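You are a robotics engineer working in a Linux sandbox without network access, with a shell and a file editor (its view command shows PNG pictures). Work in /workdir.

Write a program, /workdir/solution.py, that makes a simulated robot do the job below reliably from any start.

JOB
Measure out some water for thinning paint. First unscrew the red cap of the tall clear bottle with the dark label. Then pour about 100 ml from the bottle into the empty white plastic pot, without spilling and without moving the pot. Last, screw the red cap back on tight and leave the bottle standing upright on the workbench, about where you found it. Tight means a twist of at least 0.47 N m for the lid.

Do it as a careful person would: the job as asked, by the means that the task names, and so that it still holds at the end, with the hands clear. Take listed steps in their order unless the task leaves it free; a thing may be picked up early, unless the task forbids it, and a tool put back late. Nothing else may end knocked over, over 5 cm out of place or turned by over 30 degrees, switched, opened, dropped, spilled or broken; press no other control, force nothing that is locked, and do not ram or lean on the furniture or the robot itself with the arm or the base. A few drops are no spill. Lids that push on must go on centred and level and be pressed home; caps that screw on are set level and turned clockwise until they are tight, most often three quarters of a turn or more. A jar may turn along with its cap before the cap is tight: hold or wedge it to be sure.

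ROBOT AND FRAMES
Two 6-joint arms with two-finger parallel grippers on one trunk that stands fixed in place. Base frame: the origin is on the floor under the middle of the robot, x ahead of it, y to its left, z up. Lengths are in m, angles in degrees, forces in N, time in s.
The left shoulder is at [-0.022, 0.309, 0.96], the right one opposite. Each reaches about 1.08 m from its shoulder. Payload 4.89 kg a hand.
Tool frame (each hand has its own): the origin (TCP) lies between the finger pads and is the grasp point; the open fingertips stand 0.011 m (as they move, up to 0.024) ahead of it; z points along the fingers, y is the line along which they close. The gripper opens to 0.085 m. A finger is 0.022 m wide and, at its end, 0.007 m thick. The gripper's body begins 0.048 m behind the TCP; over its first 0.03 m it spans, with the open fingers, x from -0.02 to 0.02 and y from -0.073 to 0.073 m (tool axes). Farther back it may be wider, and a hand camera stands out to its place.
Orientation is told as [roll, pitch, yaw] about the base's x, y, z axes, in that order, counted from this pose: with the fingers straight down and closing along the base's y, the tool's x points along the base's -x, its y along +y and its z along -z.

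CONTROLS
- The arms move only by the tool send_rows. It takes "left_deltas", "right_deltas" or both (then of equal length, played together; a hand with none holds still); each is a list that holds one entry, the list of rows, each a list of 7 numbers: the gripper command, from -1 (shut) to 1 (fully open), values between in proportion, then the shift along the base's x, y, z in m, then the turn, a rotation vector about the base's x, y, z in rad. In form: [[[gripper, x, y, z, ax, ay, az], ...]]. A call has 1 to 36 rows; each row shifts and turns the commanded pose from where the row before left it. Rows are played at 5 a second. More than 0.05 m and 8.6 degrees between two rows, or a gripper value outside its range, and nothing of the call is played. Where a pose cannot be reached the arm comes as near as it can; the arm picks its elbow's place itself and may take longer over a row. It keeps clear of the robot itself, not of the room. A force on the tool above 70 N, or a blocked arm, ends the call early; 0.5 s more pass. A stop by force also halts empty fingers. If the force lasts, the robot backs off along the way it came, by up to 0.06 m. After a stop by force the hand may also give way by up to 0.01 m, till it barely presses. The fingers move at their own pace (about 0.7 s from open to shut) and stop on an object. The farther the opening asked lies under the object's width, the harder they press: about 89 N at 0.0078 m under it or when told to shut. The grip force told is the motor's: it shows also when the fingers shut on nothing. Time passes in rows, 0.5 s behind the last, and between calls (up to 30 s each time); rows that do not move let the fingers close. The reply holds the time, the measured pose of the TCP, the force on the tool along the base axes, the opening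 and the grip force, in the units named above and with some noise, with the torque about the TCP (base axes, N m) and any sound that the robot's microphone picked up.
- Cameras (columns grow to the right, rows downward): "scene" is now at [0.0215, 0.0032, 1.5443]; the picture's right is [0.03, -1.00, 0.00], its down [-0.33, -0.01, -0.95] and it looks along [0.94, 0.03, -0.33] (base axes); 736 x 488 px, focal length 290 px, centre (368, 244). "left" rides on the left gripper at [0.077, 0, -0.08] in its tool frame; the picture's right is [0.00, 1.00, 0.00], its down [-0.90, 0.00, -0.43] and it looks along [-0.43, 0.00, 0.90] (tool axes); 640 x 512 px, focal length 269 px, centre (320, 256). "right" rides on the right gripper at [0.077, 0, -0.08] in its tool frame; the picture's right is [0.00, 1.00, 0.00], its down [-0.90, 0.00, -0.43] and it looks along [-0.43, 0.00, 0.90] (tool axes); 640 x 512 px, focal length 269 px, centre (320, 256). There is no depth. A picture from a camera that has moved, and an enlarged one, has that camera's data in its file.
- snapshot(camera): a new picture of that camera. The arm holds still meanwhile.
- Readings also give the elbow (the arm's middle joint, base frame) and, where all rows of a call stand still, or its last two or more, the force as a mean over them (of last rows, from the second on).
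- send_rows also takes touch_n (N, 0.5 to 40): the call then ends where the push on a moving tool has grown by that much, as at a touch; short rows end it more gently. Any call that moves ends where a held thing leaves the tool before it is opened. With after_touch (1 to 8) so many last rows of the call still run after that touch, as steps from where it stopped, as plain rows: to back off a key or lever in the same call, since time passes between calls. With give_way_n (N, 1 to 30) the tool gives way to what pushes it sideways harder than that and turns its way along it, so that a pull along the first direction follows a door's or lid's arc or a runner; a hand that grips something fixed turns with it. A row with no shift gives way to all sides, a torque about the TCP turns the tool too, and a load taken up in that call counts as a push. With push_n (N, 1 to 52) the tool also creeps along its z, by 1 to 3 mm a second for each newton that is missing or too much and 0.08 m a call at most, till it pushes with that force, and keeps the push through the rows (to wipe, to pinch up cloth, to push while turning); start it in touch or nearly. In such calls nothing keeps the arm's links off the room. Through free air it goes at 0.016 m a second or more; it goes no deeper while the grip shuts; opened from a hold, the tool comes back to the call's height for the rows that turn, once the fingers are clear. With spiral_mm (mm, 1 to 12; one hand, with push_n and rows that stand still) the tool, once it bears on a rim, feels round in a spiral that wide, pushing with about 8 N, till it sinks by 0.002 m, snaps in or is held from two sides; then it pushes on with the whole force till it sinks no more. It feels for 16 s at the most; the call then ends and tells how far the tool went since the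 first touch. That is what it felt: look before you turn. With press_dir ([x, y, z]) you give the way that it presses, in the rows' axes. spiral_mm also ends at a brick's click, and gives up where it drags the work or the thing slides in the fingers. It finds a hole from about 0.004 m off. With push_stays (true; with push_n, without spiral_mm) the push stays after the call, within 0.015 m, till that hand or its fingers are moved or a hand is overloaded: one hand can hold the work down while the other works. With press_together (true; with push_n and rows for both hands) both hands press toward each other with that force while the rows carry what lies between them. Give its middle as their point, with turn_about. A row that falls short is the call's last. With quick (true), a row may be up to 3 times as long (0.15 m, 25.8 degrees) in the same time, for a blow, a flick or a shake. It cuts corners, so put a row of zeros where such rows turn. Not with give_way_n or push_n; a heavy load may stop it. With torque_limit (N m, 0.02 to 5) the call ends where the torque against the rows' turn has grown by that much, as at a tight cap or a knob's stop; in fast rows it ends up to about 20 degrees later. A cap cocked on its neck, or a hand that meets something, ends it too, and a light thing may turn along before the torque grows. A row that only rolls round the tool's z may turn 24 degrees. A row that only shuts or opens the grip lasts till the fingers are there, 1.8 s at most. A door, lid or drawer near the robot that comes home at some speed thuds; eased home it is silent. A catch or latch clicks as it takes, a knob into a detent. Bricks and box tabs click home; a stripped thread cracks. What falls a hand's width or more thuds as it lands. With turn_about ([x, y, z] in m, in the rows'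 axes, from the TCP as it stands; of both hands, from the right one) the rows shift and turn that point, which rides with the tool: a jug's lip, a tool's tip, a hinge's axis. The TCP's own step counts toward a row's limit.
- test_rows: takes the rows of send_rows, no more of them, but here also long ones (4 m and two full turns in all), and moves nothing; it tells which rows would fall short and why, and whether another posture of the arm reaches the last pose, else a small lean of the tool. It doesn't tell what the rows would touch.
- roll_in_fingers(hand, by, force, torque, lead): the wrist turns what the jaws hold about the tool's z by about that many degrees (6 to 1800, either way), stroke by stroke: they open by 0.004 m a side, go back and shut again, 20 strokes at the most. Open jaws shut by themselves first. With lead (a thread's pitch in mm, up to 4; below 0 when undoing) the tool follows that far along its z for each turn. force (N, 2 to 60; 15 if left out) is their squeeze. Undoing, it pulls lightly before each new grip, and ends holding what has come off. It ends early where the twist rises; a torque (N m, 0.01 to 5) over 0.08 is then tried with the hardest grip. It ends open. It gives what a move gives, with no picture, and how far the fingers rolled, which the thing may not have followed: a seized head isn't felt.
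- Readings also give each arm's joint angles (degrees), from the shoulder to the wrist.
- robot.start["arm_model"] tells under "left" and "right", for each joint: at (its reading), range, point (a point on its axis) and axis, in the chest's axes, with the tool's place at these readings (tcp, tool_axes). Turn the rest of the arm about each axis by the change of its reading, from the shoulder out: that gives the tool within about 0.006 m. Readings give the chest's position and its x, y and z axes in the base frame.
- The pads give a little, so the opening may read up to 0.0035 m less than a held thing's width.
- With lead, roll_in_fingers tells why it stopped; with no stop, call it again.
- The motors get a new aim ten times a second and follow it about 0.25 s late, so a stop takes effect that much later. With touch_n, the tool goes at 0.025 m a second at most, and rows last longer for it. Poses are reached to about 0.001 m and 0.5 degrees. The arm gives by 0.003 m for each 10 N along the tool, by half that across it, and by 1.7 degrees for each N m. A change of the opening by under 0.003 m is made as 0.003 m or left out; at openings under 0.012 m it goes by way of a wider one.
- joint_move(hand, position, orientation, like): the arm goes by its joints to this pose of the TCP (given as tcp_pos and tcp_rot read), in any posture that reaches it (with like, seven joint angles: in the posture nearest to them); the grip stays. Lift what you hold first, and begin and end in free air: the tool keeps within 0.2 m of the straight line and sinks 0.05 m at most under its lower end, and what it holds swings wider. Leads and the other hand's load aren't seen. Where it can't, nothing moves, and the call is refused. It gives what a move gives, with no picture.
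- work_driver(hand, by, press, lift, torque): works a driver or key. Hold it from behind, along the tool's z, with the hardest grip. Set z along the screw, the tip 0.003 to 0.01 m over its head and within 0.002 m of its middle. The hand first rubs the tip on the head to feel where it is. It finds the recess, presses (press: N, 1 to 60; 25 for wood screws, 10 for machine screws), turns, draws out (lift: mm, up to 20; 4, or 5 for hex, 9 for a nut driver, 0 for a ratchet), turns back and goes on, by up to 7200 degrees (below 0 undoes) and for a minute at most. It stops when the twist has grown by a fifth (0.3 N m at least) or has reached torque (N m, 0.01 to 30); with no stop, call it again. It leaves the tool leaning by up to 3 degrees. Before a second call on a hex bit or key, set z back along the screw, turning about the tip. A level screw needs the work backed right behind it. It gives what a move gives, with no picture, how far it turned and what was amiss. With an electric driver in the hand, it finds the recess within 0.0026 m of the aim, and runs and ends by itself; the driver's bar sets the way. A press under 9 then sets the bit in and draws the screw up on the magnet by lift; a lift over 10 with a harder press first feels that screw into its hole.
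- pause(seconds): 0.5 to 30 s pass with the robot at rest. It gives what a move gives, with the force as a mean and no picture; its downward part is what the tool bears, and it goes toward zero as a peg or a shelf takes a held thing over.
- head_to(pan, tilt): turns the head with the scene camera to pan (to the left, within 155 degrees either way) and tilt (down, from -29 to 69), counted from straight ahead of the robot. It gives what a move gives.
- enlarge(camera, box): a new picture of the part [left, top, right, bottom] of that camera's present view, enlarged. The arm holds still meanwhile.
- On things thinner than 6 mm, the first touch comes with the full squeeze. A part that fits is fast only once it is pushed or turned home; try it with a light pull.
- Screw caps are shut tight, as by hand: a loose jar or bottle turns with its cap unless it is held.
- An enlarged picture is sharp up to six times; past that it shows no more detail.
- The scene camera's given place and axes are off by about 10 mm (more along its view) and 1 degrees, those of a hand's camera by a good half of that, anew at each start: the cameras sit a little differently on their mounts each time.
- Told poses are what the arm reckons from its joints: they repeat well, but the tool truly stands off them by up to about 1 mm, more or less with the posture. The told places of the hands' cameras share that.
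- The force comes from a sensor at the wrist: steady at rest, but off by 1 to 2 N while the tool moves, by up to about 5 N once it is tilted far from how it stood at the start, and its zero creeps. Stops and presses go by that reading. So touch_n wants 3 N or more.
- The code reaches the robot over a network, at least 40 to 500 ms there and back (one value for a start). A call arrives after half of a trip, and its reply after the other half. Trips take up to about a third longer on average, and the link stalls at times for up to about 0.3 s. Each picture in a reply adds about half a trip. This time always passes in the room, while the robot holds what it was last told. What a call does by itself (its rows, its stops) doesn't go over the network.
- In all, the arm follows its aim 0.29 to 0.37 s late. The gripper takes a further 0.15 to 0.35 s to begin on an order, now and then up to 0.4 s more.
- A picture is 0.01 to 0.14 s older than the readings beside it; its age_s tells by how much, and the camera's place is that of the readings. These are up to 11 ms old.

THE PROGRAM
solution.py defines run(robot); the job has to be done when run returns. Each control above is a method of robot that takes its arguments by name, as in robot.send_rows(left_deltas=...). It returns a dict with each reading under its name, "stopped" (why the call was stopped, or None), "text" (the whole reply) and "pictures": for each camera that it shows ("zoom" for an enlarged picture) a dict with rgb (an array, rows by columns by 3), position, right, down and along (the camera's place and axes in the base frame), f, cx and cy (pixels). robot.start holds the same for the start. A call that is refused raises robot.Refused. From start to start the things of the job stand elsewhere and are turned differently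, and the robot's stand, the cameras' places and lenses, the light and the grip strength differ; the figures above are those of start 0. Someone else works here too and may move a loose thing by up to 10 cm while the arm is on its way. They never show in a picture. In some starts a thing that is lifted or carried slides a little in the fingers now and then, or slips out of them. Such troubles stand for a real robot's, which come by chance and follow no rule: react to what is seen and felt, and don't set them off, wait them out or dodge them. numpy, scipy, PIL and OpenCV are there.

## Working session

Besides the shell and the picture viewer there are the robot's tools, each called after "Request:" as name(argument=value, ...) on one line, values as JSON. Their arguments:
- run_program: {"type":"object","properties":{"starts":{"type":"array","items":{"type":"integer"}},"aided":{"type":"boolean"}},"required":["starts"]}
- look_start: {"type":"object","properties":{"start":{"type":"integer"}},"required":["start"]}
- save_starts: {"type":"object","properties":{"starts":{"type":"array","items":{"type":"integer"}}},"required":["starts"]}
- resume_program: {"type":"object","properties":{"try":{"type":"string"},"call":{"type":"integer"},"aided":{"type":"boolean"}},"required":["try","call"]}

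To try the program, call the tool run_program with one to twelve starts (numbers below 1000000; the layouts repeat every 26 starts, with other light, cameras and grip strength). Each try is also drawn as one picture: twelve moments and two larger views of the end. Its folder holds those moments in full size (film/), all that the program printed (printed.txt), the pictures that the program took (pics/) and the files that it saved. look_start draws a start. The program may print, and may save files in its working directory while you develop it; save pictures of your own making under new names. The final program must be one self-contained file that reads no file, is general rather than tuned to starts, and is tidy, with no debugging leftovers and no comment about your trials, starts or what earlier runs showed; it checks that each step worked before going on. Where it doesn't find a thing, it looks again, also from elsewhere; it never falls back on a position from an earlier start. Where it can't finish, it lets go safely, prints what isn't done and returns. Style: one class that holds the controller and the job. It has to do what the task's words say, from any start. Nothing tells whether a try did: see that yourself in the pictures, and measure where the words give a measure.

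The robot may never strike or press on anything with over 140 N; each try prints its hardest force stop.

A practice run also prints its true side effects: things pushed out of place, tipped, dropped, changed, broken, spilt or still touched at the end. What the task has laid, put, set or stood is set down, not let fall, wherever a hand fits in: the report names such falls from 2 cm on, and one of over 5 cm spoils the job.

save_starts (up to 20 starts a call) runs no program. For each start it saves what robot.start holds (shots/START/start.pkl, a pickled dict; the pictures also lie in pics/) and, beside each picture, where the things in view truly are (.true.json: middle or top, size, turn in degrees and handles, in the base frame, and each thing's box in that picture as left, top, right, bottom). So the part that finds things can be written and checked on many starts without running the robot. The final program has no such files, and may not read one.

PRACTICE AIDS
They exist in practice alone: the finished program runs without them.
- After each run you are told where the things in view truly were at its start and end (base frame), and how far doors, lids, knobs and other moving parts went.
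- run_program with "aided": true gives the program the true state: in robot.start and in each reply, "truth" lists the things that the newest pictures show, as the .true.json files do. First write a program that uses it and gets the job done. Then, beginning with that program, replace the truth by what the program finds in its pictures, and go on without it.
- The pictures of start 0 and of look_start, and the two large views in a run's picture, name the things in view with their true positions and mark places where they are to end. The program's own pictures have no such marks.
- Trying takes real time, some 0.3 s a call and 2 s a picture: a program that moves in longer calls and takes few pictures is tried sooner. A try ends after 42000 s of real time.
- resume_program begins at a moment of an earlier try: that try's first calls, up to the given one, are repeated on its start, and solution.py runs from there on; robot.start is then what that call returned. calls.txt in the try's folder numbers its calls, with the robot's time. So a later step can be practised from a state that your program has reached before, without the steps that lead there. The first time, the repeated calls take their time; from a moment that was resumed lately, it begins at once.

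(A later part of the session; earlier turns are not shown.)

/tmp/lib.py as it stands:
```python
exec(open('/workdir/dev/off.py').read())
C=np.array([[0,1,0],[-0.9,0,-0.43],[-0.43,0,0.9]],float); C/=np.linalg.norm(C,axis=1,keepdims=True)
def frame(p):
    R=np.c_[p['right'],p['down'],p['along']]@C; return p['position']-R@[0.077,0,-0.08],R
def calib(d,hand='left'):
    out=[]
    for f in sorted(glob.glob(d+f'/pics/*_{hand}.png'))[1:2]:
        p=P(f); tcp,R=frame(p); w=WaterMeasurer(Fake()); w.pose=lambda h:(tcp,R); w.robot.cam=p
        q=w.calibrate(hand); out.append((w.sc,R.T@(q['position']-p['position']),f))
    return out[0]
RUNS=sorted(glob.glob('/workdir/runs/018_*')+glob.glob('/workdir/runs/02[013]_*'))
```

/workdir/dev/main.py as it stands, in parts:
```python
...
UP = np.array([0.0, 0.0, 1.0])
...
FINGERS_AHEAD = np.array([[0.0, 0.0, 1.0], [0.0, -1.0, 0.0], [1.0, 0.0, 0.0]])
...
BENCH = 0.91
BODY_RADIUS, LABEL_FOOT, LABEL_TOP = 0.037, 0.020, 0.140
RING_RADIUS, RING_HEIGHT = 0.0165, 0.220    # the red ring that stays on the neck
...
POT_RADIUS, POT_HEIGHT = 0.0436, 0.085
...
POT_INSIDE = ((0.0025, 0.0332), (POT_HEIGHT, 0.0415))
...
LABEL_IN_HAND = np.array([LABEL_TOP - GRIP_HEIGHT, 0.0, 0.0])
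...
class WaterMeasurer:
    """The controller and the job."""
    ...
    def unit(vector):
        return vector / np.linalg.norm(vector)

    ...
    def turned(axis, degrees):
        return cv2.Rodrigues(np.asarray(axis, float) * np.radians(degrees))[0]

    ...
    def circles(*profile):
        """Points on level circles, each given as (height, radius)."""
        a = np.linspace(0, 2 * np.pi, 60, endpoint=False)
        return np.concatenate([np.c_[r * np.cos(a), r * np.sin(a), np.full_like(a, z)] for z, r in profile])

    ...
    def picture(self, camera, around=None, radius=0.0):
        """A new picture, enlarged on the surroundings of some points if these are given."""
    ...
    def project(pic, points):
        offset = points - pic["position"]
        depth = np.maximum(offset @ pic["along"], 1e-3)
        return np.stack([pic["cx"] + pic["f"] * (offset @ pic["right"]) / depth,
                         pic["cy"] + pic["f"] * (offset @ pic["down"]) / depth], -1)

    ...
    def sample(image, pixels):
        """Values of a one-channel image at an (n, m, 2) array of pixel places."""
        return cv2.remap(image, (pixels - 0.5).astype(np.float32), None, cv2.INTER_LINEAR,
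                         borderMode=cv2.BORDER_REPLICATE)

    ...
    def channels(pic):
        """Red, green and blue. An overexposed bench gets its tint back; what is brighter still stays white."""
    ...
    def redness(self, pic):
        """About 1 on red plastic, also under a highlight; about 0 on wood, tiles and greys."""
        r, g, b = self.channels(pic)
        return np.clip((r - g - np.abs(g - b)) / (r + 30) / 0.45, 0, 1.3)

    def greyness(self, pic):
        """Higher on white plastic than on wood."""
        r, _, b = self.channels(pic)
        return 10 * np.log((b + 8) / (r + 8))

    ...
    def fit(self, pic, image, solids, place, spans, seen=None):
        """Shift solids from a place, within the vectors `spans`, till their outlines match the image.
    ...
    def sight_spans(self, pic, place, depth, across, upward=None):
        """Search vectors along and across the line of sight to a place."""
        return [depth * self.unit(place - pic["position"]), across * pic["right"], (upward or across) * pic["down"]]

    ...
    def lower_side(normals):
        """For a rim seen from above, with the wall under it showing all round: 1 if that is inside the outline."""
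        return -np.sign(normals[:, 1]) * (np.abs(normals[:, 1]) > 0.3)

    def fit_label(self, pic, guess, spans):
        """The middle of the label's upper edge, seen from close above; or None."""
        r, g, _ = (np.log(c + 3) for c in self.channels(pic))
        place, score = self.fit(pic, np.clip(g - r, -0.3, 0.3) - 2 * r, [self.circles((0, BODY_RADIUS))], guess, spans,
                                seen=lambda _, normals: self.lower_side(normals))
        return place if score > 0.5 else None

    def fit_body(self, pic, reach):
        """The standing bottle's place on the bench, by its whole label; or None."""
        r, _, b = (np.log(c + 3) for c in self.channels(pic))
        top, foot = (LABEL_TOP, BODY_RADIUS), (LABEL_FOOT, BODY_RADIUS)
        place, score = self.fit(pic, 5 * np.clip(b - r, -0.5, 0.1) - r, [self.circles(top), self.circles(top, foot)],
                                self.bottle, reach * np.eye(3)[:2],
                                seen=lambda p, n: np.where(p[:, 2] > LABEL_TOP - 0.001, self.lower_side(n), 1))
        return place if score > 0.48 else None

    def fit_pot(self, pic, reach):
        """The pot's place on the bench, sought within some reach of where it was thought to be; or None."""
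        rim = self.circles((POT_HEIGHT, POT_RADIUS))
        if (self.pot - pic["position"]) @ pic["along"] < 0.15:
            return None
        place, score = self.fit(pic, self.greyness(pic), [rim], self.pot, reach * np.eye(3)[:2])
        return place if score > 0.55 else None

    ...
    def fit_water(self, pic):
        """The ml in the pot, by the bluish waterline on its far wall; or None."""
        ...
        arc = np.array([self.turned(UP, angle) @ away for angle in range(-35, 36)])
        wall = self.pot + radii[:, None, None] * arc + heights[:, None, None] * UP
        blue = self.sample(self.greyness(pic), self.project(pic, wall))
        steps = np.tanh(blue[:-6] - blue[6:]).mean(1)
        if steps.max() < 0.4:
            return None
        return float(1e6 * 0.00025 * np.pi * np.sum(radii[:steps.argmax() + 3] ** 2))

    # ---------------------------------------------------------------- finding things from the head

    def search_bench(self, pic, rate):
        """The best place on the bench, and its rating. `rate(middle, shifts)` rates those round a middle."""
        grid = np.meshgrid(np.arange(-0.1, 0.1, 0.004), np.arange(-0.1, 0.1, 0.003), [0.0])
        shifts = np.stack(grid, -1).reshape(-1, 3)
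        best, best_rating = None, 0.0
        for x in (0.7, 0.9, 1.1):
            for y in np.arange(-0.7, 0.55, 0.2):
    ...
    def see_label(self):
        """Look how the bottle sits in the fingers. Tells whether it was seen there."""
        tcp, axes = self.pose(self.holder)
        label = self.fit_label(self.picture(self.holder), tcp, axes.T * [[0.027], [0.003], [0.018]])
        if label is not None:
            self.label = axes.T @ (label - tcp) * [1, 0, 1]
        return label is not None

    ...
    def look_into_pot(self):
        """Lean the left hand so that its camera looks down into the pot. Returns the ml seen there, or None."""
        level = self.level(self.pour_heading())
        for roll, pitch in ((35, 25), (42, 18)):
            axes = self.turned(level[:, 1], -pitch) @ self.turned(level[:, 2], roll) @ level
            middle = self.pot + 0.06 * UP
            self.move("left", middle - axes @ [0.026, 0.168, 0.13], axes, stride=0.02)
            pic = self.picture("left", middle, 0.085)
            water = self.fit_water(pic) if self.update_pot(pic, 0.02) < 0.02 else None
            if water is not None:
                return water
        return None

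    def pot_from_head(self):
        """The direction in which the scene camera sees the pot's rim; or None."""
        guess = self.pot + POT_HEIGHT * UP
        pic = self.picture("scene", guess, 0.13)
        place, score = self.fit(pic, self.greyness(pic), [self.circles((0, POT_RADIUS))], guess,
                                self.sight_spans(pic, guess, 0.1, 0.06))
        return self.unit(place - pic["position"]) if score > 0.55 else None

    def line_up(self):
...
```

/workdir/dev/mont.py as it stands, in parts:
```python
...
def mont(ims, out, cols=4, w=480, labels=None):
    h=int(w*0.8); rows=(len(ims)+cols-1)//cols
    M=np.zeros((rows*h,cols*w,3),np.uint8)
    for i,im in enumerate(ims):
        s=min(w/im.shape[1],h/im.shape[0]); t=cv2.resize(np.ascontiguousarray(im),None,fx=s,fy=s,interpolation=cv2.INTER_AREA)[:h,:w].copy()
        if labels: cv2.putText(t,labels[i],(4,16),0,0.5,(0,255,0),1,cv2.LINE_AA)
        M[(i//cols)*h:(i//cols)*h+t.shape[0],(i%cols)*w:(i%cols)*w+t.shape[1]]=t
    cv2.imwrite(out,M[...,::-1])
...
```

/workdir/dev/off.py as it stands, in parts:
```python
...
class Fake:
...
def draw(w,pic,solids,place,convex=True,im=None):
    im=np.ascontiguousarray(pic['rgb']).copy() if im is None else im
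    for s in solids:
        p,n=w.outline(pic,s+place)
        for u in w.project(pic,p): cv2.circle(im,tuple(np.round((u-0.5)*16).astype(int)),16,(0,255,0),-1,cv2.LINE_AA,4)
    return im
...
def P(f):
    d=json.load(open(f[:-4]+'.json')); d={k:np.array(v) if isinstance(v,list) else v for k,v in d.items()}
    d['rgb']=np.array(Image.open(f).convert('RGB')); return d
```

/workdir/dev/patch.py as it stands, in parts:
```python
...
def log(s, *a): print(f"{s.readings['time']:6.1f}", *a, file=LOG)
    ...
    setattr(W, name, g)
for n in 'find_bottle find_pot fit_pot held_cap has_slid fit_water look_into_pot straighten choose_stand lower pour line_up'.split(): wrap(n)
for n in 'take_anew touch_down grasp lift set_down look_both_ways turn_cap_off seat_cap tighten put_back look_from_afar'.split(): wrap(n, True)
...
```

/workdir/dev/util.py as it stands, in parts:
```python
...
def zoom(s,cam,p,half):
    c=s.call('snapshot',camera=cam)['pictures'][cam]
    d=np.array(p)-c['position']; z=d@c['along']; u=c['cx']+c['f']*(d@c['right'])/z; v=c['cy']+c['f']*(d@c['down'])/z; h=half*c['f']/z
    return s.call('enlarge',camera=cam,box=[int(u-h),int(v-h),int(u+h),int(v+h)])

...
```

View /tmp/m.png

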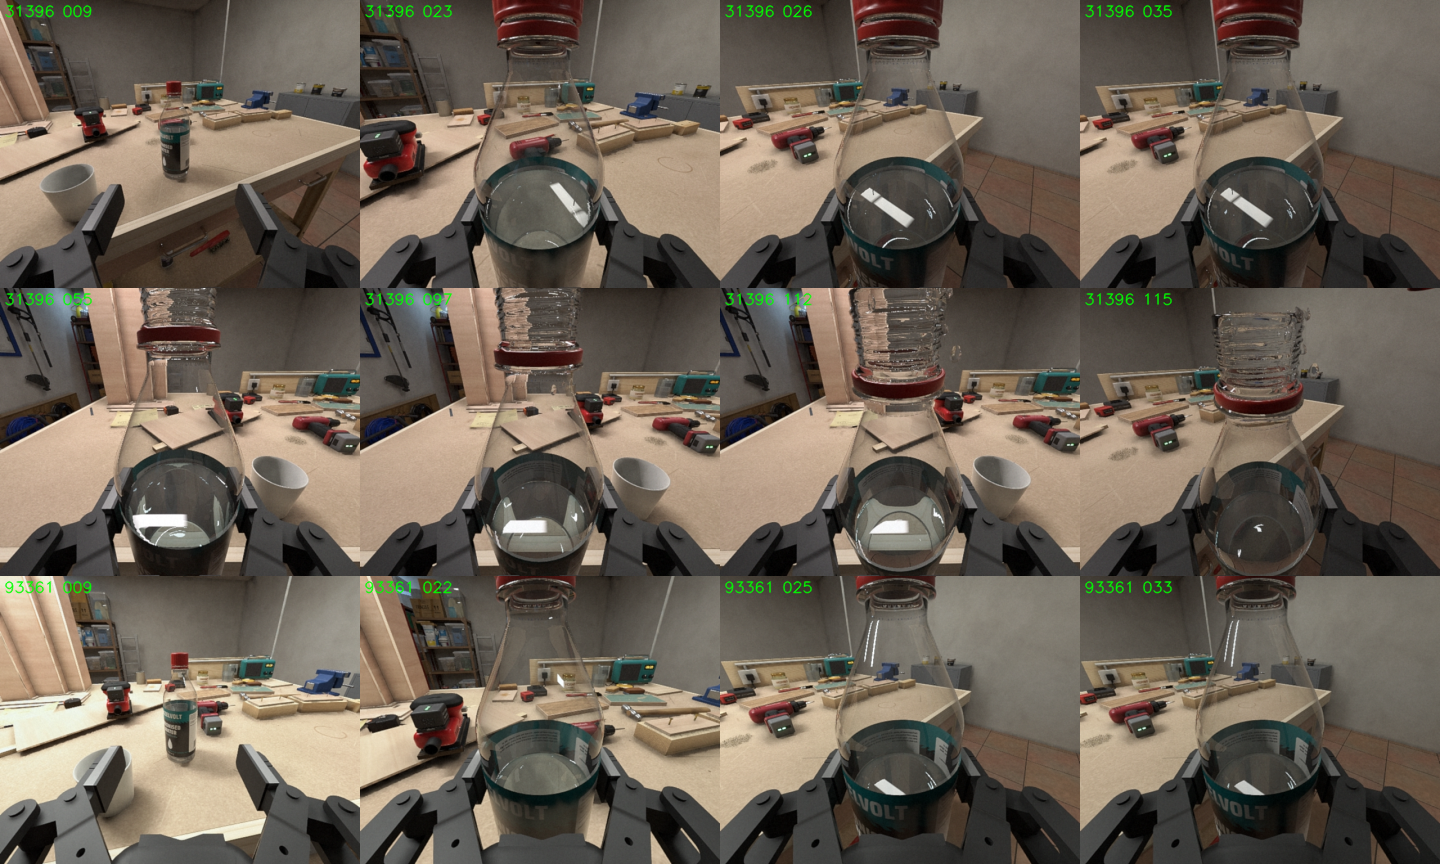

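```bash
cd /workdir && cat > /tmp/a.py <<'E'
exec(open('/tmp/lib.py').read())
from multiprocessing import Pool
def job(d):
    corr=calib(d)[1]; w=WaterMeasurer(Fake()); o=[]
    for f in sorted(glob.glob(d+'/pics/*_left.png'))[2:]:
        p=P(f); tcp,R=frame(p); p['position']=p['position']+R@corr
        if tcp[2]<1.065: continue
        r,g,_=(np.log(c+3) for c in w.channels(p)); im=np.clip(g-r,-.3,.3)-2*r; res=[]
        for lean in range(-24,25,4):
            circ=w.circles((0,BODY_RADIUS))@(w.turned(R[:,1],lean)@R@FINGERS_AHEAD.T).T
            pl,sc=w.fit(p,im,[circ],tcp,R.T*[[0.027],[0.003],[0.018]],seen=lambda _,n:w.lower_side(n))
            res.append((sc,lean,R.T@(pl-tcp)-LABEL_IN_HAND))
        sc,lean,off=max(res,key=lambda t:t[0]); z=res[6]
        o.append('%d'%lean if lean==0 and sc>0.85 else '%d(%.2f/%.2f r%.0f a%.0f)'%(lean,sc,z[0],off[0]*1000,off[2]*1000))
    return d.split('start')[1]+': '+' '.join(o)
if __name__=='__main__': print('\n'.join(Pool(4).map(job,RUNS)))
E
python3 /tmp/a.py
```

```text
16: 0 0 0 4(0.98/0.98 r-2 a2) 4(0.98/0.98 r-2 a2) 4(0.98/0.98 r-2 a2) 0 0 0
17: 4(0.97/0.96 r-3 a3) 4(0.98/0.95 r-3 a3) 4(0.98/0.96 r-3 a3) 4(0.97/0.94 r-3 a3) 4(0.98/0.94 r-3 a3) 4(0.98/0.94 r-3 a3) 4(0.97/0.94 r-3 a3) 4(0.97/0.95 r-3 a3) 4(0.97/0.95 r-3 a3) 4(0.98/0.95 r-2 a2)
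18: 0 4(0.97/0.97 r-2 a2) 4(0.97/0.97 r-2 a2) 4(0.98/0.95 r-2 a2) 4(0.98/0.95 r-2 a2) 4(0.97/0.94 r-2 a2) 4(0.97/0.97 r-2 a2) 4(0.97/0.97 r-2 a2) 4(0.97/0.97 r-1 a2)
19: 4(0.97/0.96 r-2 a3) 4(0.98/0.97 r-2 a3) 4(0.98/0.97 r-2 a3) 4(0.97/0.96 r-7 a-0) 4(0.94/0.90 r-8 a-2) 4(0.92/0.89 r-8 a-3) 4(0.87/0.80 r-12 a-4) 4(0.86/0.80 r-11 a-5) 0
20: 4(0.71/0.70 r-30 a4) 0 4(0.97/0.96 r-6 a1) 4(0.97/0.96 r-6 a1) 4(0.99/0.96 r-6 a1) 4(0.99/0.95 r-6 a-1) 4(0.87/0.83 r-9 a-3) 4(0.84/0.84 r-10 a-3) 4(0.83/0.81 r-10 a-2) 4(0.87/0.82 r-11 a-3)
21: 4(0.97/0.94 r-1 a3) 4(0.97/0.97 r-1 a3) 4(0.97/0.97 r-1 a3) 4(0.98/0.98 r-1 a4) 4(0.98/0.97 r-2 a4) 4(0.98/0.97 r-2 a4) 0 0 0
22: 0 0 0 4(0.99/0.98 r-2 a3) 4(0.98/0.96 r-1 a-0) 4(0.98/0.97 r-1 a-0) 4(0.98/0.98 r-1 a-0) 0 0
23: 4(0.96/0.94 r-3 a2) 4(0.98/0.96 r-2 a2) 4(0.99/0.96 r-3 a2) 4(0.97/0.95 r-3 a2) 4(0.97/0.94 r-2 a2) 4(0.98/0.93 r-2 a-0) 4(0.97/0.90 r-6 a-3) 4(0.97/0.90 r-6 a-3) 4(0.97/0.95 r-6 a-3)
24: 0 0 0 4(0.96/0.95 r-3 a5) 4(0.95/0.94 r-3 a4) 4(1.00/0.97 r-8 a2) 4(0.54/0.52 r-24 a7) 4(0.54/0.53 r-24 a7) 0 4(0.97/0.93 r-5 a3) 4(0.97/0.93 r-5 a3) 4(0.98/0.94 r-6 a2)
25: 0 0 0 0 0 0 4(0.97/0.96 r-3 a2) 4(0.90/0.88 r-7 a-2) 4(0.91/0.88 r-8 a-2) 4(0.89/0.87 r-8 a-2)
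10408: 0 0 4(0.98/0.98 r-1 a2) 0 0 4(0.97/0.97 r-2 a1) 0 0 0
11449: 4(0.99/0.98 r-0 a2) 4(0.99/0.98 r-0 a3) 4(0.99/0.98 r-0 a2) 4(0.98/0.97 r-0 a2) 4(0.98/0.96 r-0 a2) 8(0.85/0.77 r-7 a-2) 8(0.92/0.80 r-5 a-2) 8(0.91/0.80 r-6 a-2) 4(0.91/0.90 r-4 a-4)
12490: 0 0 0 0 4(0.95/0.94 r-4 a1) 4(0.95/0.94 r-4 a1) 0 0 0
13531: 0 0 0 4(0.98/0.98 r-1 a4) 4(0.98/0.98 r-1 a4) 0 0 0 0
2600: 0 4(0.98/0.97 r-0 a2) 4(0.98/0.97 r-1 a2) 8(0.91/0.75 r-8 a1) 12(0.79/0.67 r-16 a1) 12(0.80/0.68 r-16 a1) 4(0.81/0.71 r-9 a-2) 4(0.79/0.69 r-10 a-2) 4(0.79/0.77 r-12 a-5)
3121: 4(0.99/0.98 r-0 a5) 4(0.99/0.98 r-0 a5) 4(0.99/0.98 r-0 a5) 4(0.99/0.98 r-0 a5) 4(0.99/0.98 r-0 a5) 4(0.98/0.98 r-0 a5) 4(0.99/0.98 r-0 a5) 4(0.99/0.98 r-0 a5) 4(0.99/0.99 r0 a5)
4162: 4(0.97/0.94 r-2 a3) 4(0.98/0.96 r-2 a0) 4(0.99/0.97 r-2 a0) 4(0.98/0.96 r-2 a-1) 4(0.95/0.90 r-5 a-2) 4(0.81/0.72 r-8 a-3) 8(0.72/0.67 r-17 a-2) 8(0.71/0.65 r-17 a-2) -12(0.58/0.55 r-17 a12)
5203: 8(0.88/0.68 r-26 a9) 4(0.98/0.96 r-2 a3) 4(0.99/0.99 r-2 a3) 4(0.99/0.99 r-2 a3) 4(0.92/0.85 r-8 a-0) 4(0.92/0.86 r-8 a-0) 12(0.80/0.51 r-21 a1) 8(0.75/0.61 r-19 a-1) 8(0.74/0.62 r-18 a-1) 8(0.76/0.71 r-19 a-1)
6244: 4(0.95/0.92 r-1 a3) 4(0.98/0.97 r-1 a3) 4(0.98/0.97 r-1 a3) 4(0.99/0.96 r-1 a3) 4(0.98/0.95 r-1 a2) 4(0.98/0.94 r-1 a3) 4(0.98/0.95 r-1 a3) 4(0.98/0.96 r-1 a2) 4(0.97/0.95 r-2 a3)
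7285: 4(0.97/0.95 r-0 a3) 4(0.98/0.96 r-0 a3) 4(0.98/0.96 r-0 a3) 4(0.98/0.96 r-0 a3) 4(0.98/0.96 r-0 a3) 4(0.98/0.96 r-0 a3) 4(0.98/0.96 r-0 a3) 4(0.97/0.96 r-0 a3) 4(0.98/0.96 r-0 a3) 4(0.98/0.90 r1 a1)
8326: 0 4(0.96/0.95 r-5 a0) 4(0.96/0.95 r-5 a0) 0 8(0.80/0.70 r-7 a-0) 16(0.71/0.60 r-20 a-1) 16(0.71/0.60 r-20 a-1) 8(0.84/0.68 r-28 a7) 4(0.86/0.80 r-33 a7) 0 0 0 0
9367: 4(0.75/0.69 r-2 a1) 4(0.81/0.79 r-1 a1) 4(0.80/0.77 r-1 a1) 4(0.92/0.85 r-1 a1) 0 4(0.98/0.98 r-3 a1) 0 0 0
106648: 4(0.97/0.94 r-3 a4) 4(0.97/0.96 r-3 a4) 4(0.97/0.96 r-3 a4) 4(0.95/0.93 r-3 a3) 4(0.94/0.93 r-4 a3) 0 4(0.92/0.89 r-8 a-1) 4(0.90/0.87 r-7 a-1) 0
124225: 4(0.96/0.93 r-1 a3) 4(0.98/0.96 r-0 a3) 4(0.98/0.96 r-0 a3) 4(0.98/0.97 r-1 a3) 4(0.98/0.97 r-1 a3) 4(0.98/0.96 r-1 a3) 4(0.98/0.96 r-0 a3) 4(0.98/0.96 r-0 a2) 4(0.98/0.96 r-0 a1)
138344: 0 4(0.98/0.97 r-2 a2) 4(0.98/0.97 r-2 a2) 4(0.97/0.94 r-2 a1) 4(0.97/0.93 r-1 a1) 4(0.87/0.83 r-8 a-3) 4(0.89/0.85 r-8 a-3) 4(0.88/0.86 r-8 a-3) 0
156181: 0 4(0.98/0.98 r-2 a2) 4(0.99/0.98 r-2 a2) 4(0.98/0.96 r-2 a2) 4(0.98/0.98 r-2 a2) 4(0.97/0.95 r-2 a2) 4(0.97/0.96 r-2 a2) 4(0.97/0.97 r-2 a2) 0
18212: 4(0.98/0.97 r-2 a3) 0 0 4(0.99/0.98 r-2 a3) 4(0.98/0.92 r-1 a0) 4(0.95/0.81 r-1 a-1) 8(0.94/0.81 r-7 a-0) 8(0.95/0.74 r-7 a-0) 4(0.94/0.92 r-6 a-4)
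23751: 4(0.98/0.97 r-2 a4) 4(0.98/0.98 r-2 a3) 4(0.98/0.98 r-2 a3) 4(0.98/0.96 r-2 a3) 4(0.97/0.95 r-2 a3) 8(0.93/0.75 r-8 a1) 4(0.86/0.73 r-9 a-2) 4(0.84/0.70 r-9 a-2) 4(0.86/0.74 r-9 a-1)
31396: 4(0.97/0.97 r-1 a2) 4(0.99/0.97 r-1 a2) 4(0.99/0.97 r-1 a2) 4(0.91/0.83 r-5 a-0) 16(0.75/0.68 r-16 a2) 0(0.71/0.71 r-13 a2) 20(0.73/0.49 r-25 a-1) 20(0.72/0.53 r-25 a-1) 8(0.75/0.55 r-19 a-3) 8(0.75/0.54 r-19 a-3) 8(0.79/0.55 r-19 a-3) 8(0.78/0.54 r-19 a-3) 12(0.74/0.53 r-21 a-3)
39795: 4(0.98/0.97 r-1 a2) 4(0.98/0.98 r-1 a2) 4(0.98/0.97 r-1 a2) 4(0.99/0.98 r-1 a2) 4(0.98/0.98 r-1 a2) 4(0.99/0.98 r-1 a2) 4(0.98/0.97 r-0 a1) 4(0.98/0.98 r-0 a1) 4(0.98/0.96 r0 a1)
52303: 0 4(0.98/0.97 r-2 a3) 0 4(0.97/0.95 r-3 a2) 8(0.86/0.71 r-9 a-2) -8(0.56/0.53 r-18 a16) -4(0.62/0.56 r-21 a19) 8(0.61/0.60 r-21 a7) 8(0.69/0.49 r-15 a-4) 8(0.69/0.52 r-15 a-4) 8(0.70/0.56 r-14 a-5)
63563: 4(0.96/0.96 r-2 a3) 4(0.98/0.97 r-1 a3) 4(0.99/0.97 r-1 a3) 4(0.99/0.97 r-1 a3) 4(0.99/0.96 r-1 a3) 4(0.99/0.96 r-1 a3) 4(0.98/0.96 r-1 a3) 4(0.98/0.97 r-1 a3) 4(0.98/0.98 r-2 a1)
78098: 4(0.65/0.60 r0 a3) 8(0.88/0.73 r-2 a5) 4(0.91/0.70 r-0 a3) 8(0.91/0.66 r-2 a3) 4(0.97/0.94 r-2 a2) 4(0.96/0.93 r-2 a2) 4(0.98/0.97 r-2 a2) 0 0
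93361: 0 0 0 4(0.94/0.85 r-7 a1) 4(0.90/0.82 r-7 a1) 20(0.82/0.44 r-21 a3) 20(0.82/0.45 r-21 a3) 0 0 0 0
```

```bash
cd /workdir && cat > /tmp/b.py <<'E'
exec(open('/tmp/lib.py').read())
from multiprocessing import Pool
POT={0:(.867,.143),1:(.933,.186),2:(.85,.1),3:(.844,.033),4:(.932,.177),5:(.884,.211),6:(.975,.06),7:(.843,.223),8:(.831,.268),9:(.808,.011),10:(.832,.221),11:(.93,.243),12:(.896,.164),13:(.753,.169),14:(.801,.17),15:(.905,.174),16:(.855,.021),17:(.735,.068),18:(.899,.175),19:(.837,.297),20:(.788,.162),21:(.855,.148),22:(.842,.172),23:(.911,.144),24:(.882,.027),25:(.89,.139)}
def job(d):
    n=int(d.split('start')[1]); corr=calib(d)[1]; w=WaterMeasurer(Fake()); g=np.r_[POT[n%26],BENCH+POT_HEIGHT]; rim=w.circles((0,POT_RADIUS)); a=b=None
    for f in sorted(glob.glob(d+'/pics/*zoom.png')):
        p=P(f); tcp,R=frame(p)
        if p['position'][2]>1.25 or R[2,2]<-0.7: continue
        p['position']=p['position']+R@corr
        at=abs(tcp[2]-1.095)<0.004 and abs(R[2,0])>0.99 and abs(np.linalg.norm((tcp-g)[:2])-0.228)<0.015
        if at and a is None:
            s=g+[0.02,-0.015,0]
            p2,s2=w.fit(p,w.greyness(p),[rim],s,0.05*np.eye(3)[:2]); p3,s3=w.fit(p,w.greyness(p),[rim],s,np.diag([0.05,0.05,0.015]))
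            a=np.r_[s2,(p2-g)[:2]*1000,s3,(p3-g)*1000]
        if abs(p['right'][2])>0.3:
            q,s3=w.fit(p,w.greyness(p),[rim],g,0.02*np.eye(3)); w.pot=q-POT_HEIGHT*UP; b=(w.fit_water(p),s3)
    return n,a,b,open(d+'/printed.txt').read().split('done: ')[-1].split()[0]
if __name__=='__main__':
    R=Pool(4).map(job,RUNS); A=np.array([r[1] for r in R if r[1] is not None]); np.set_printoptions(precision=2)
    print(len(A),'min',A.min(0),'\nmax',A.max(0),'\nsd',A.std(0)); print(np.sort(A[:,0])[:6])
    print([(r[0],r[3],round(r[2][0])) for r in R],min(r[2][1] for r in R))
E
python3 /tmp/b.py
```

```text
34 min [  0.13 -10.28 -61.8    0.14  -2.82 -63.56 -25.5 ] 
max [0.99 7.18 5.28 1.   4.04 6.23 7.3 ] 
sd [ 0.18  3.38 10.59  0.15  1.75 11.29  5.36]
[0.13 0.55 0.56 0.63 0.66 0.71]
[(16, '100', 100), (17, '103', 103), (18, '94', 97), (19, '96', 96), (20, '100', 100), (21, '104', 104), (22, '102', 101), (23, '99', 99), (24, '95', 95), (25, '99', 100), (10408, '96', 96), (11449, '95', 95), (12490, '96', 97), (13531, '98', 101), (2600, '95', 94), (3121, '97', 97), (4162, '102', 109), (5203, '100', 100), (6244, '98', 98), (7285, '101', 101), (8326, '99', 99), (9367, '94', 94), (106648, '98', 98), (124225, '104', 104), (138344, '98', 98), (156181, '100', 100), (18212, '97', 96), (23751, '99', 98), (31396, '102', 102), (39795, '97', 97), (52303, '96', 96), (63563, '101', 100), (78098, '97', 100), (93361, '97', 110)] 0.83747154
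```

```bash
cd /workdir && cp dev/main.py dev/main_v16.py && cat > /tmp/a.py <<'E'
exec(open('/tmp/lib.py').read())
from multiprocessing import Pool
def job(d):
    corr=calib(d)[1]; w=WaterMeasurer(Fake()); o=[]; ims=[]
    for f in sorted(glob.glob(d+'/pics/*_left.png'))[2:]:
        p=P(f); tcp,R=frame(p); p['position']=p['position']+R@corr
        if tcp[2]<1.065: continue
        ring=w.circles((0.0018,RING_RADIUS),(-0.0018,RING_RADIUS))@(R@FINGERS_AHEAD.T).T
        pl,sc=w.fit(p,w.redness(p),[ring],tcp+R@[0.08,0,-0.008],R.T*[[0.022],[0.003],[0.025]],seen=lambda _,n:n[:,1]>-0.3)
        v=R.T@(pl-tcp); top=w.project(p,pl+ring)[:,1].min()
        o.append('%.0f/%.0f%s%s'%(v[0]*1000-95,np.degrees(np.arctan2(v[2]-0.002,v[0])),'' if sc>0.7 else '(%.2f)'%sc,'^' if top<0 else ''))
        if d[-5:] in('31396','52303','t2600'): ims.append((draw(w,p,[ring],pl)[:300,140:500],d[-5:]+' '+o[-1]))
    return d.split('start')[1]+': '+' '.join(o),ims
if __name__=='__main__':
    R=Pool(4).map(job,RUNS); print('\n'.join(r[0] for r in R)); I=[i for r in R for i in r[1][2:8]]
    mont([i[0] for i in I],'/tmp/m.png',6,250,[i[1] for i in I])
E
python3 /tmp/a.py
```

```text
16: 2/1(0.37)^ 2/1(0.35)^ 2/1(0.35)^ 4/2(0.31)^ 5/2(0.32)^ 5/2(0.30)^ 5/1(0.34)^ 6/2(0.33)^ 2/0(0.36)^
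17: 6/-2(0.49)^ 6/-2(0.50)^ 6/-1(0.49)^ 10/8(0.33)^ 10/7(0.34)^ 10/8(0.33)^ 10/8(0.36)^ 13/13(0.34)^ 13/13(0.35)^ 6/-2(0.50)^
18: 11/2(0.47)^ 11/3(0.46)^ 11/2(0.47)^ 11/3(0.49)^ 11/3(0.47)^ 11/3(0.48)^ 12/3(0.47)^ 12/3(0.48)^ 11/2(0.44)^
19: 3/-1(0.62) 3/-1(0.63) 3/-1(0.61) -5/8 -7/-3 -7/-4 -12/-6 -12/-6 -11/-5
20: -27/0 4/-2(0.60)^ -1/-2(0.58) -1/-2(0.56) 0/3(0.48) 1/7(0.49) -8/-5 -7/7 -7/7 -6/8(0.69)
21: 6/-2(0.56)^ 7/-1(0.54)^ 7/-1(0.53)^ 13/13(0.35)^ 13/13(0.36)^ 13/13(0.37)^ 12/13(0.35)^ 13/13(0.35)^ 7/-2(0.52)^
22: 4/-2(0.63) 4/-1(0.63) 4/-1(0.62) 6/8(0.51) 4/-1(0.51) 4/-1(0.52) 5/3(0.51) 5/4(0.52) 4/-4(0.60)
23: 11/4(0.48)^ 10/0(0.44)^ 10/0(0.43)^ 13/6(0.52)^ 13/6(0.52)^ 12/6(0.52)^ 11/16(0.36)^ 11/16(0.37)^ 4/-4(0.47)^
24: 3/0(0.63) 3/0(0.59) 3/0(0.59) 5/9(0.57) 4/7(0.58) -5/-1 -31/18 -32/23 4/7(0.55) 0/12(0.66) 0/12(0.66) 1/12(0.68)
25: 2/1(0.33)^ 2/1(0.33)^ 2/1(0.32)^ 4/2(0.32)^ 5/2(0.31)^ 4/1(0.32)^ 4/1(0.31)^ 9/16(0.33)^ 9/16(0.33)^ 7/10(0.45)^
10408: 8/-1(0.46)^ 9/-1(0.47)^ 9/-1(0.45)^ 12/6(0.28)^ 13/7(0.29)^ 12/7(0.25)^ 13/6(0.22)^ 12/6(0.26)^ 10/-1(0.48)^
11449: 9/-1(0.50)^ 9/-1(0.47)^ 9/-1(0.46)^ 2/15(0.45) 2/15(0.43) -5/10(0.44) -5/11(0.47) -5/11(0.48) 1/-5(0.52)^
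12490: 5/-3(0.54)^ 6/-2(0.51)^ 6/-2(0.50)^ 12/17(0.41) 13/18(0.40) 12/18(0.40) 12/18(0.42) 12/18(0.40) 4/-3(0.52)^
13531: 3/1(0.34)^ 4/2(0.25)^ 3/1(0.26)^ 7/5(0.32)^ 7/5(0.29)^ 7/5(0.29)^ -1/0(0.29)^ -1/1(0.30)^ 5/5(0.28)^
2600: 8/-3(0.36)^ 9/-2(0.34)^ 7/-1(0.37)^ -1/6(0.54) -10/-4 -10/-4 -10/-4 -10/-4 -9/-3(0.67)
3121: 8/-1(0.53)^ 9/-0(0.50)^ 9/-0(0.51)^ 3/14(0.41) 3/14(0.36) 3/14(0.38) 3/13(0.36) 3/14(0.38) 9/-0(0.49)^
4162: 9/-0(0.45)^ 7/-2(0.45)^ 7/-2(0.44)^ 10/4(0.37)^ 10/18(0.42)^ 1/16(0.57) -15/-7 -15/-7 -13/-6(0.68)
5203: -20/3 11/4(0.50)^ 10/0(0.45)^ 10/0(0.46)^ 5/17(0.44) 4/15(0.45) -16/-6 -16/-7 -16/-6 -15/-5
6244: 7/-3(0.55)^ 7/-2(0.53)^ 7/-2(0.50)^ 12/12(0.37)^ 13/13(0.38)^ 13/13(0.37)^ 12/13(0.36)^ 12/13(0.37)^ 6/-2(0.53)^
7285: 5/8(0.23)^ 5/8(0.22)^ 0/-1(0.15)^ 11/18(0.46)^ 11/18(0.43)^ 11/18(0.45)^ 11/18(0.44)^ 11/18(0.48)^ 11/17(0.51)^ 11/16(0.30)^
8326: 2/0(0.35)^ 5/-1(0.42)^ 5/-1(0.43)^ 8/6(0.52)^ 6/12(0.44)^ -15/-3 -16/-9 -23/2 -31/4 -1/4(0.26)^ 5/2(0.31)^ 4/2(0.32)^ 1/2(0.32)^
9367: 11/4(0.48)^ 9/1(0.44)^ 9/1(0.43)^ 13/8(0.52)^ 13/8(0.53)^ 13/8(0.53)^ 12/6(0.47)^ 12/6(0.47)^ 10/0(0.44)^
106648: 6/-0(0.44)^ 7/0(0.46)^ 7/0(0.48)^ 13/16(0.34)^ 12/15(0.36)^ 13/15(0.35)^ 3/14(0.51) 5/19(0.53) 4/14(0.56)
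124225: 4/0(0.38)^ 4/0(0.40)^ 4/0(0.42)^ 6/1(0.30)^ 6/1(0.30)^ 6/1(0.30)^ 7/1(0.32)^ 6/1(0.32)^ 4/-1(0.33)^
138344: 4/-10(0.27)^ 2/0(0.29) 5/-7(0.37)^ 1/11(0.34) 3/19(0.45) -5/6(0.66) -5/9(0.67) -6/-4(0.61) -6/-4(0.58)
156181: 11/5(0.49)^ 8/-0(0.41)^ 9/0(0.40)^ 10/2(0.38)^ 10/3(0.37)^ 12/8(0.38)^ 12/6(0.43)^ 12/7(0.43)^ 8/-0(0.43)^
18212: 6/-2(0.56)^ 6/-1(0.52)^ 6/-1(0.54)^ 1/15(0.37) -0/10(0.34) 6/8(0.47) -3/-1(0.62) -3/2(0.61) -2/-5(0.58)
23751: 5/-2(0.58)^ 5/-1(0.55)^ 5/-1(0.54)^ 0/16(0.39) 5/5(0.42) -3/5(0.69) -10/-5 -10/-5 -8/7
31396: 5/-2(0.59)^ 5/-1(0.56)^ 5/-1(0.55)^ -2/1(0.63) -14/16 -28/10 -29/-6 -29/-6 -30/-5 -31/-1 -29/-6 -29/-6 -25/-4
39795: 5/-6(0.39)^ 5/-6(0.35)^ 5/-6(0.36)^ 2/15(0.38) 2/16(0.33) 2/16(0.33) -2/-1(0.35) 1/11(0.40) 5/-5(0.39)^
52303: 6/-2(0.56)^ 6/-2(0.57)^ 6/-2(0.55)^ 13/17(0.45) -6/-6(0.64) -16/-10 -16/-10 -16/-10 -16/-10 -16/-10 -18/-7
63563: 4/-1(0.63) 4/-1(0.61) 4/-1(0.61) 6/10(0.56) 6/9(0.54) 6/9(0.54) 6/11(0.55) 6/11(0.55) 4/-1(0.58)
78098: 6/-1(0.52)^ 6/-1(0.52)^ 6/-1(0.51)^ 13/15(0.40)^ 13/15(0.40)^ 13/15(0.40)^ 13/15(0.39)^ 13/15(0.37)^ 5/-2(0.52)^
93361: 12/2(0.48)^ 12/3(0.46)^ 12/3(0.47)^ 5/18(0.43) 4/16(0.42) -19/6 -19/6 5/-1(0.33)^ 5/-0(0.32)^ 5/-0(0.32)^ 3/-3(0.31)^
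```

View /tmp/m.png

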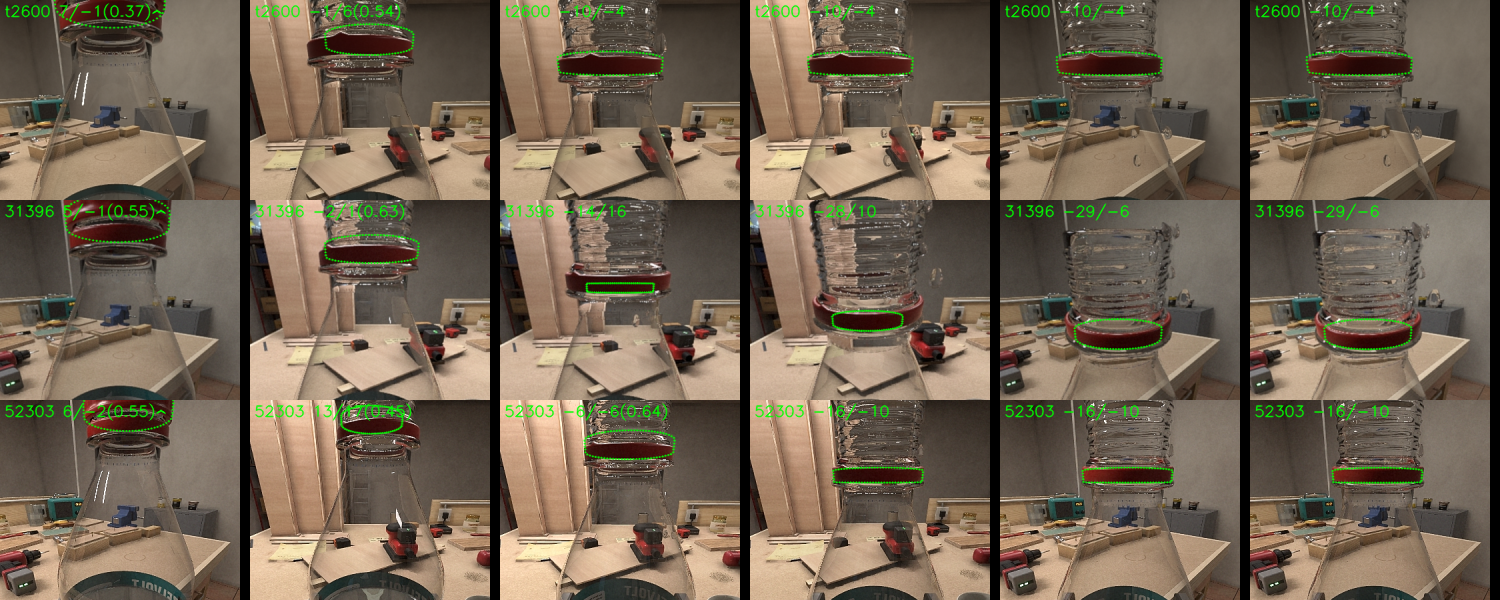

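```bash
cd /workdir && python3 - <<'E'
s=open('dev/main.py').read()
def rep(a,b):
    global s
    assert s.count(a)==1,(a,s.count(a)); s=s.replace(a,b)
a=s.index('    def fit_label('); b=s.index('    def fit_body(')
s=s[:a]+'''    def fit_label(self, pic, tcp, axes):
        """The middle of the label's upper edge in a hand; or None. A bottle that slides may tip toward the wrist."""
        r, g, _ = (np.log(c + 3) for c in self.channels(pic))
        image, spans = np.clip(g - r, -0.3, 0.3) - 2 * r, axes.T * [[0.027], [0.003], [0.018]]
        edges = [self.circles((0, BODY_RADIUS)) @ self.turned(axes[:, 1], lean).T for lean in (0, 8, 16)]
        place, score = max((self.fit(pic, image, [edge], tcp, spans, seen=lambda _, normals: self.lower_side(normals))
                            for edge in edges), key=lambda found: found[1])
        return place if score > 0.5 else None

'''+s[b:]
rep("self.fit_label(self.picture(self.holder), tcp, axes.T * [[0.027], [0.003], [0.018]])","self.fit_label(self.picture(self.holder), tcp, axes)")
a=s.index('    def fit_pot('); b=s.index('    # ---------------------------------------------------------------- finding things from the head')
s=s[:a]+'''    def fit_rim(self, pic, spans):
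        """The middle of the pot's rim, sought round where it was thought to be; or None."""
        if (self.pot - pic["position"]) @ pic["along"] < 0.15:
            return None
        place, score = self.fit(pic, self.greyness(pic), [self.circles((0, POT_RADIUS))], self.pot + POT_HEIGHT * UP,
                                spans)
        return place if score > 0.55 else None

    def update_pot(self, pic, reach):
        """Correct the pot's place by a picture. Returns by how much; infinite if the pot is not seen."""
        rim = self.fit_rim(pic, np.diag([reach, reach, 0.015]))
        if rim is None:
            return np.inf
        before, self.pot = self.pot, np.r_[rim[:2], BENCH]
        return np.linalg.norm(self.pot - before)

    def fit_water(self, pic):
        """The ml in the pot, by how far the bluish waterline on its far wall lies under the rim; or None."""
        rim = self.fit_rim(pic, 0.02 * np.eye(3))
        if rim is None:
            return None
        heights = np.arange(POT_INSIDE[0][0], 0.07, 0.00025)
        radii = np.interp(heights, *np.array(POT_INSIDE).T)
        away = self.unit((rim - pic["position"]) * [1, 1, 0])
        arc = np.array([self.turned(UP, angle) @ away for angle in range(-35, 36)])
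        wall = rim + radii[:, None, None] * arc + (heights[:, None, None] - POT_HEIGHT) * UP
        blue = self.sample(self.greyness(pic), self.project(pic, wall))
        steps = np.tanh(blue[:-6] - blue[6:]).mean(1)
        if steps.max() < 0.4:
            return None
        return float(1e6 * 0.00025 * np.pi * np.sum(radii[:steps.argmax() + 3] ** 2))

'''+s[b:]
rep('''            pic = self.picture("left", middle, 0.085)
            water = self.fit_water(pic) if self.update_pot(pic, 0.02) < 0.02 else None
''','''            water = self.fit_water(self.picture("left", middle, 0.085))
''')
rep('''        place, score = self.fit(pic, self.greyness(pic), [self.circles((0, POT_RADIUS))], guess,
                                self.sight_spans(pic, guess, 0.1, 0.06))
        return self.unit(place - pic["position"]) if score > 0.55 else None
''','''        rim = self.fit_rim(pic, self.sight_spans(pic, guess, 0.1, 0.06))
        return None if rim is None else self.unit(rim - pic["position"])
''')
open('dev/main.py','w').write(s)
E
sed -i 's/find_pot fit_pot/find_pot fit_rim/' dev/patch.py
cat >> /tmp/lib.py <<'E'
from multiprocessing import Pool
POT={0:(.867,.143),1:(.933,.186),2:(.85,.1),3:(.844,.033),4:(.932,.177),5:(.884,.211),6:(.975,.06),7:(.843,.223),8:(.831,.268),9:(.808,.011),10:(.832,.221),11:(.93,.243),12:(.896,.164),13:(.753,.169),14:(.801,.17),15:(.905,.174),16:(.855,.021),17:(.735,.068),18:(.899,.175),19:(.837,.297),20:(.788,.162),21:(.855,.148),22:(.842,.172),23:(.911,.144),24:(.882,.027),25:(.89,.139)}
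E
cat > /tmp/b.py <<'E'
exec(open('/tmp/lib.py').read())
def job(d):
    n=int(d.split('start')[1]); corr=calib(d)[1]; w=WaterMeasurer(Fake()); g=np.r_[POT[n%26],BENCH]; rim=w.circles((0,POT_RADIUS)); out=[]; rng=np.random.default_rng(n)
    def rec(kind,f,p,reach,off):
        for k in range(3):
            w.pot=g+np.r_[rng.uniform(-off,off,2),0]; w.sc=0; sh=w.update_pot(p,reach)
            out.append((kind,n,f,w.sc,None if np.isinf(sh) else 1000*np.linalg.norm(w.pot-g)))
    f=sorted(glob.glob(d+'/pics/*_left.png'))[1]; p=P(f); tcp,R=frame(p); p['position']=p['position']+R@corr; rec('afar',f,p,0.05,0.035)
    for f in sorted(glob.glob(d+'/pics/*zoom.png')):
        p=P(f); tcp,R=frame(p)
        if p['position'][2]>1.25 or R[2,2]<-0.7: continue
        p['position']=p['position']+R@corr
        loc=R.T@(g-tcp)
        if abs(tcp[2]-1.095)<0.004 and abs(R[2,0])>0.99 and np.abs(loc[1:]-[0.18,0.14]).max()<0.05: rec('pot',f,p,0.05,0.04)
        if abs(p['right'][2])>0.3:
            V=[]
            for k in range(3):
                w.pot=g+np.r_[rng.uniform(-.006,.006,2),0]; V.append(w.fit_water(p)); out.append(('water',n,f,w.sc,V[-1]))
    return out
if __name__=='__main__':
    R=[r for x in Pool(4).map(job,RUNS) for r in x]
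    for kind in('afar','pot'):
        A=[r for r in R if r[0]==kind]; e=[r[4] for r in A if r[4] is not None]
        print(kind,len(A),'unseen',len(A)-len(e),'err pct',np.percentile(e,[50,90,100]),'scores',np.round(np.percentile([r[3] for r in A],[0,5,50]),2).tolist())
        print('  ',[(r[1],r[2][-12:-9],round(r[3],2),r[4] and round(r[4])) for r in A if (r[4] is None and kind=='pot') or (r[4] or 0)>10][:12])
    W=[r for r in R if r[0]=='water']
    for i in range(0,len(W),3):
        v=[r[4] or 0 for r in W[i:i+3]]; sc=[r[3] for r in W[i:i+3]]
        if np.ptp(v)>2 or min(sc)<0.95: print(W[i][1],W[i][2][-12:],np.round(v),np.round(sc,2).tolist())
E
python3 /tmp/b.py
```

```text
afar 102 unseen 23 err pct [ 6.5 11.7 71.6] scores [0.0, 0.21, 0.94]
   [(16, '009', np.float32(0.59), 62), (16, '009', np.float32(0.58), 49), (22, '009', np.float32(0.98), 12), (22, '009', np.float32(0.98), 11), (22, '009', np.float32(0.98), 12), (13531, '009', np.float32(0.59), 29), (13531, '009', np.float32(0.6), 36), (7285, '009', np.float32(0.63), 47), (7285, '009', np.float32(0.67), 62), (7285, '009', np.float32(0.66), 72), (39795, '009', np.float32(0.98), 11), (39795, '009', np.float32(0.98), 10)]
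pot 225 unseen 1 err pct [3.1 5.1 8.5] scores [0.54, 0.82, 0.99]
   [(7285, '053', np.float32(0.54), None)]
16 092_zoom.png [90. 90. 90.] [0.8999999761581421, 0.9100000262260437, 0.9100000262260437]
16 109_zoom.png [100. 100. 100.] [0.9200000166893005, 0.9200000166893005, 0.9200000166893005]
18 110_zoom.png [97. 97. 97.] [0.9399999976158142, 0.9399999976158142, 0.9399999976158142]
13531 101_zoom.png [73. 73. 73.] [0.8899999856948853, 0.8899999856948853, 0.8899999856948853]
13531 120_zoom.png [101. 101. 101.] [0.9300000071525574, 0.9200000166893005, 0.9300000071525574]
7285 092_zoom.png [70. 70. 70.] [0.8299999833106995, 0.8299999833106995, 0.8299999833106995]
7285 109_zoom.png [90. 90. 90.] [0.8199999928474426, 0.8199999928474426, 0.8199999928474426]
7285 126_zoom.png [101. 101. 101.] [0.8399999737739563, 0.8399999737739563, 0.8399999737739563]
```

```bash
cd /workdir && cat > /tmp/c.py <<'E'
src=open('/tmp/b.py').read(); exec(src[:src.index("if __name__")])
R=[r for x in Pool(4).map(job,RUNS) for r in x]
A={}
for r in R:
    if r[0]=='pot': A.setdefault(r[2],[]).append(float(r[3]))
low=sorted(A,key=lambda f:min(A[f]))[:8]
print([(f.split('start')[1],np.round(A[f],2).tolist()) for f in low])
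print(np.round(sorted(float(r[3]) for r in R if r[0]=='afar' and r[4] is not None and r[4]<15),2)[:12])
fs=low[:6]+[f for f in glob.glob('runs/021_start7285/pics/126_zoom.png')+glob.glob('runs/021_start7285/pics/009_left.png')]
mont([P(f)['rgb'] for f in fs],'/tmp/m.png',4,380,[f.split('start')[1][:14] for f in fs])
E
python3 /tmp/c.py
```

```text
[('7285/pics/053_zoom.png', [0.54, 0.76, 0.73]), ('7285/pics/113_zoom.png', [0.82, 0.83, 0.69]), ('16/pics/052_zoom.png', [0.73, 0.96, 0.73]), ('7285/pics/095_zoom.png', [0.75, 0.86, 0.75]), ('13531/pics/052_zoom.png', [0.78, 0.78, 0.78]), ('13531/pics/104_zoom.png', [0.88, 0.88, 0.88]), ('12490/pics/052_zoom.png', [0.94, 0.94, 0.94]), ('106648/pics/052_zoom.png', [0.96, 0.96, 0.96])]
[0.7 0.7 0.7 0.7 0.7 0.7 0.7 0.7 0.7 0.7 0.7 0.7]
```

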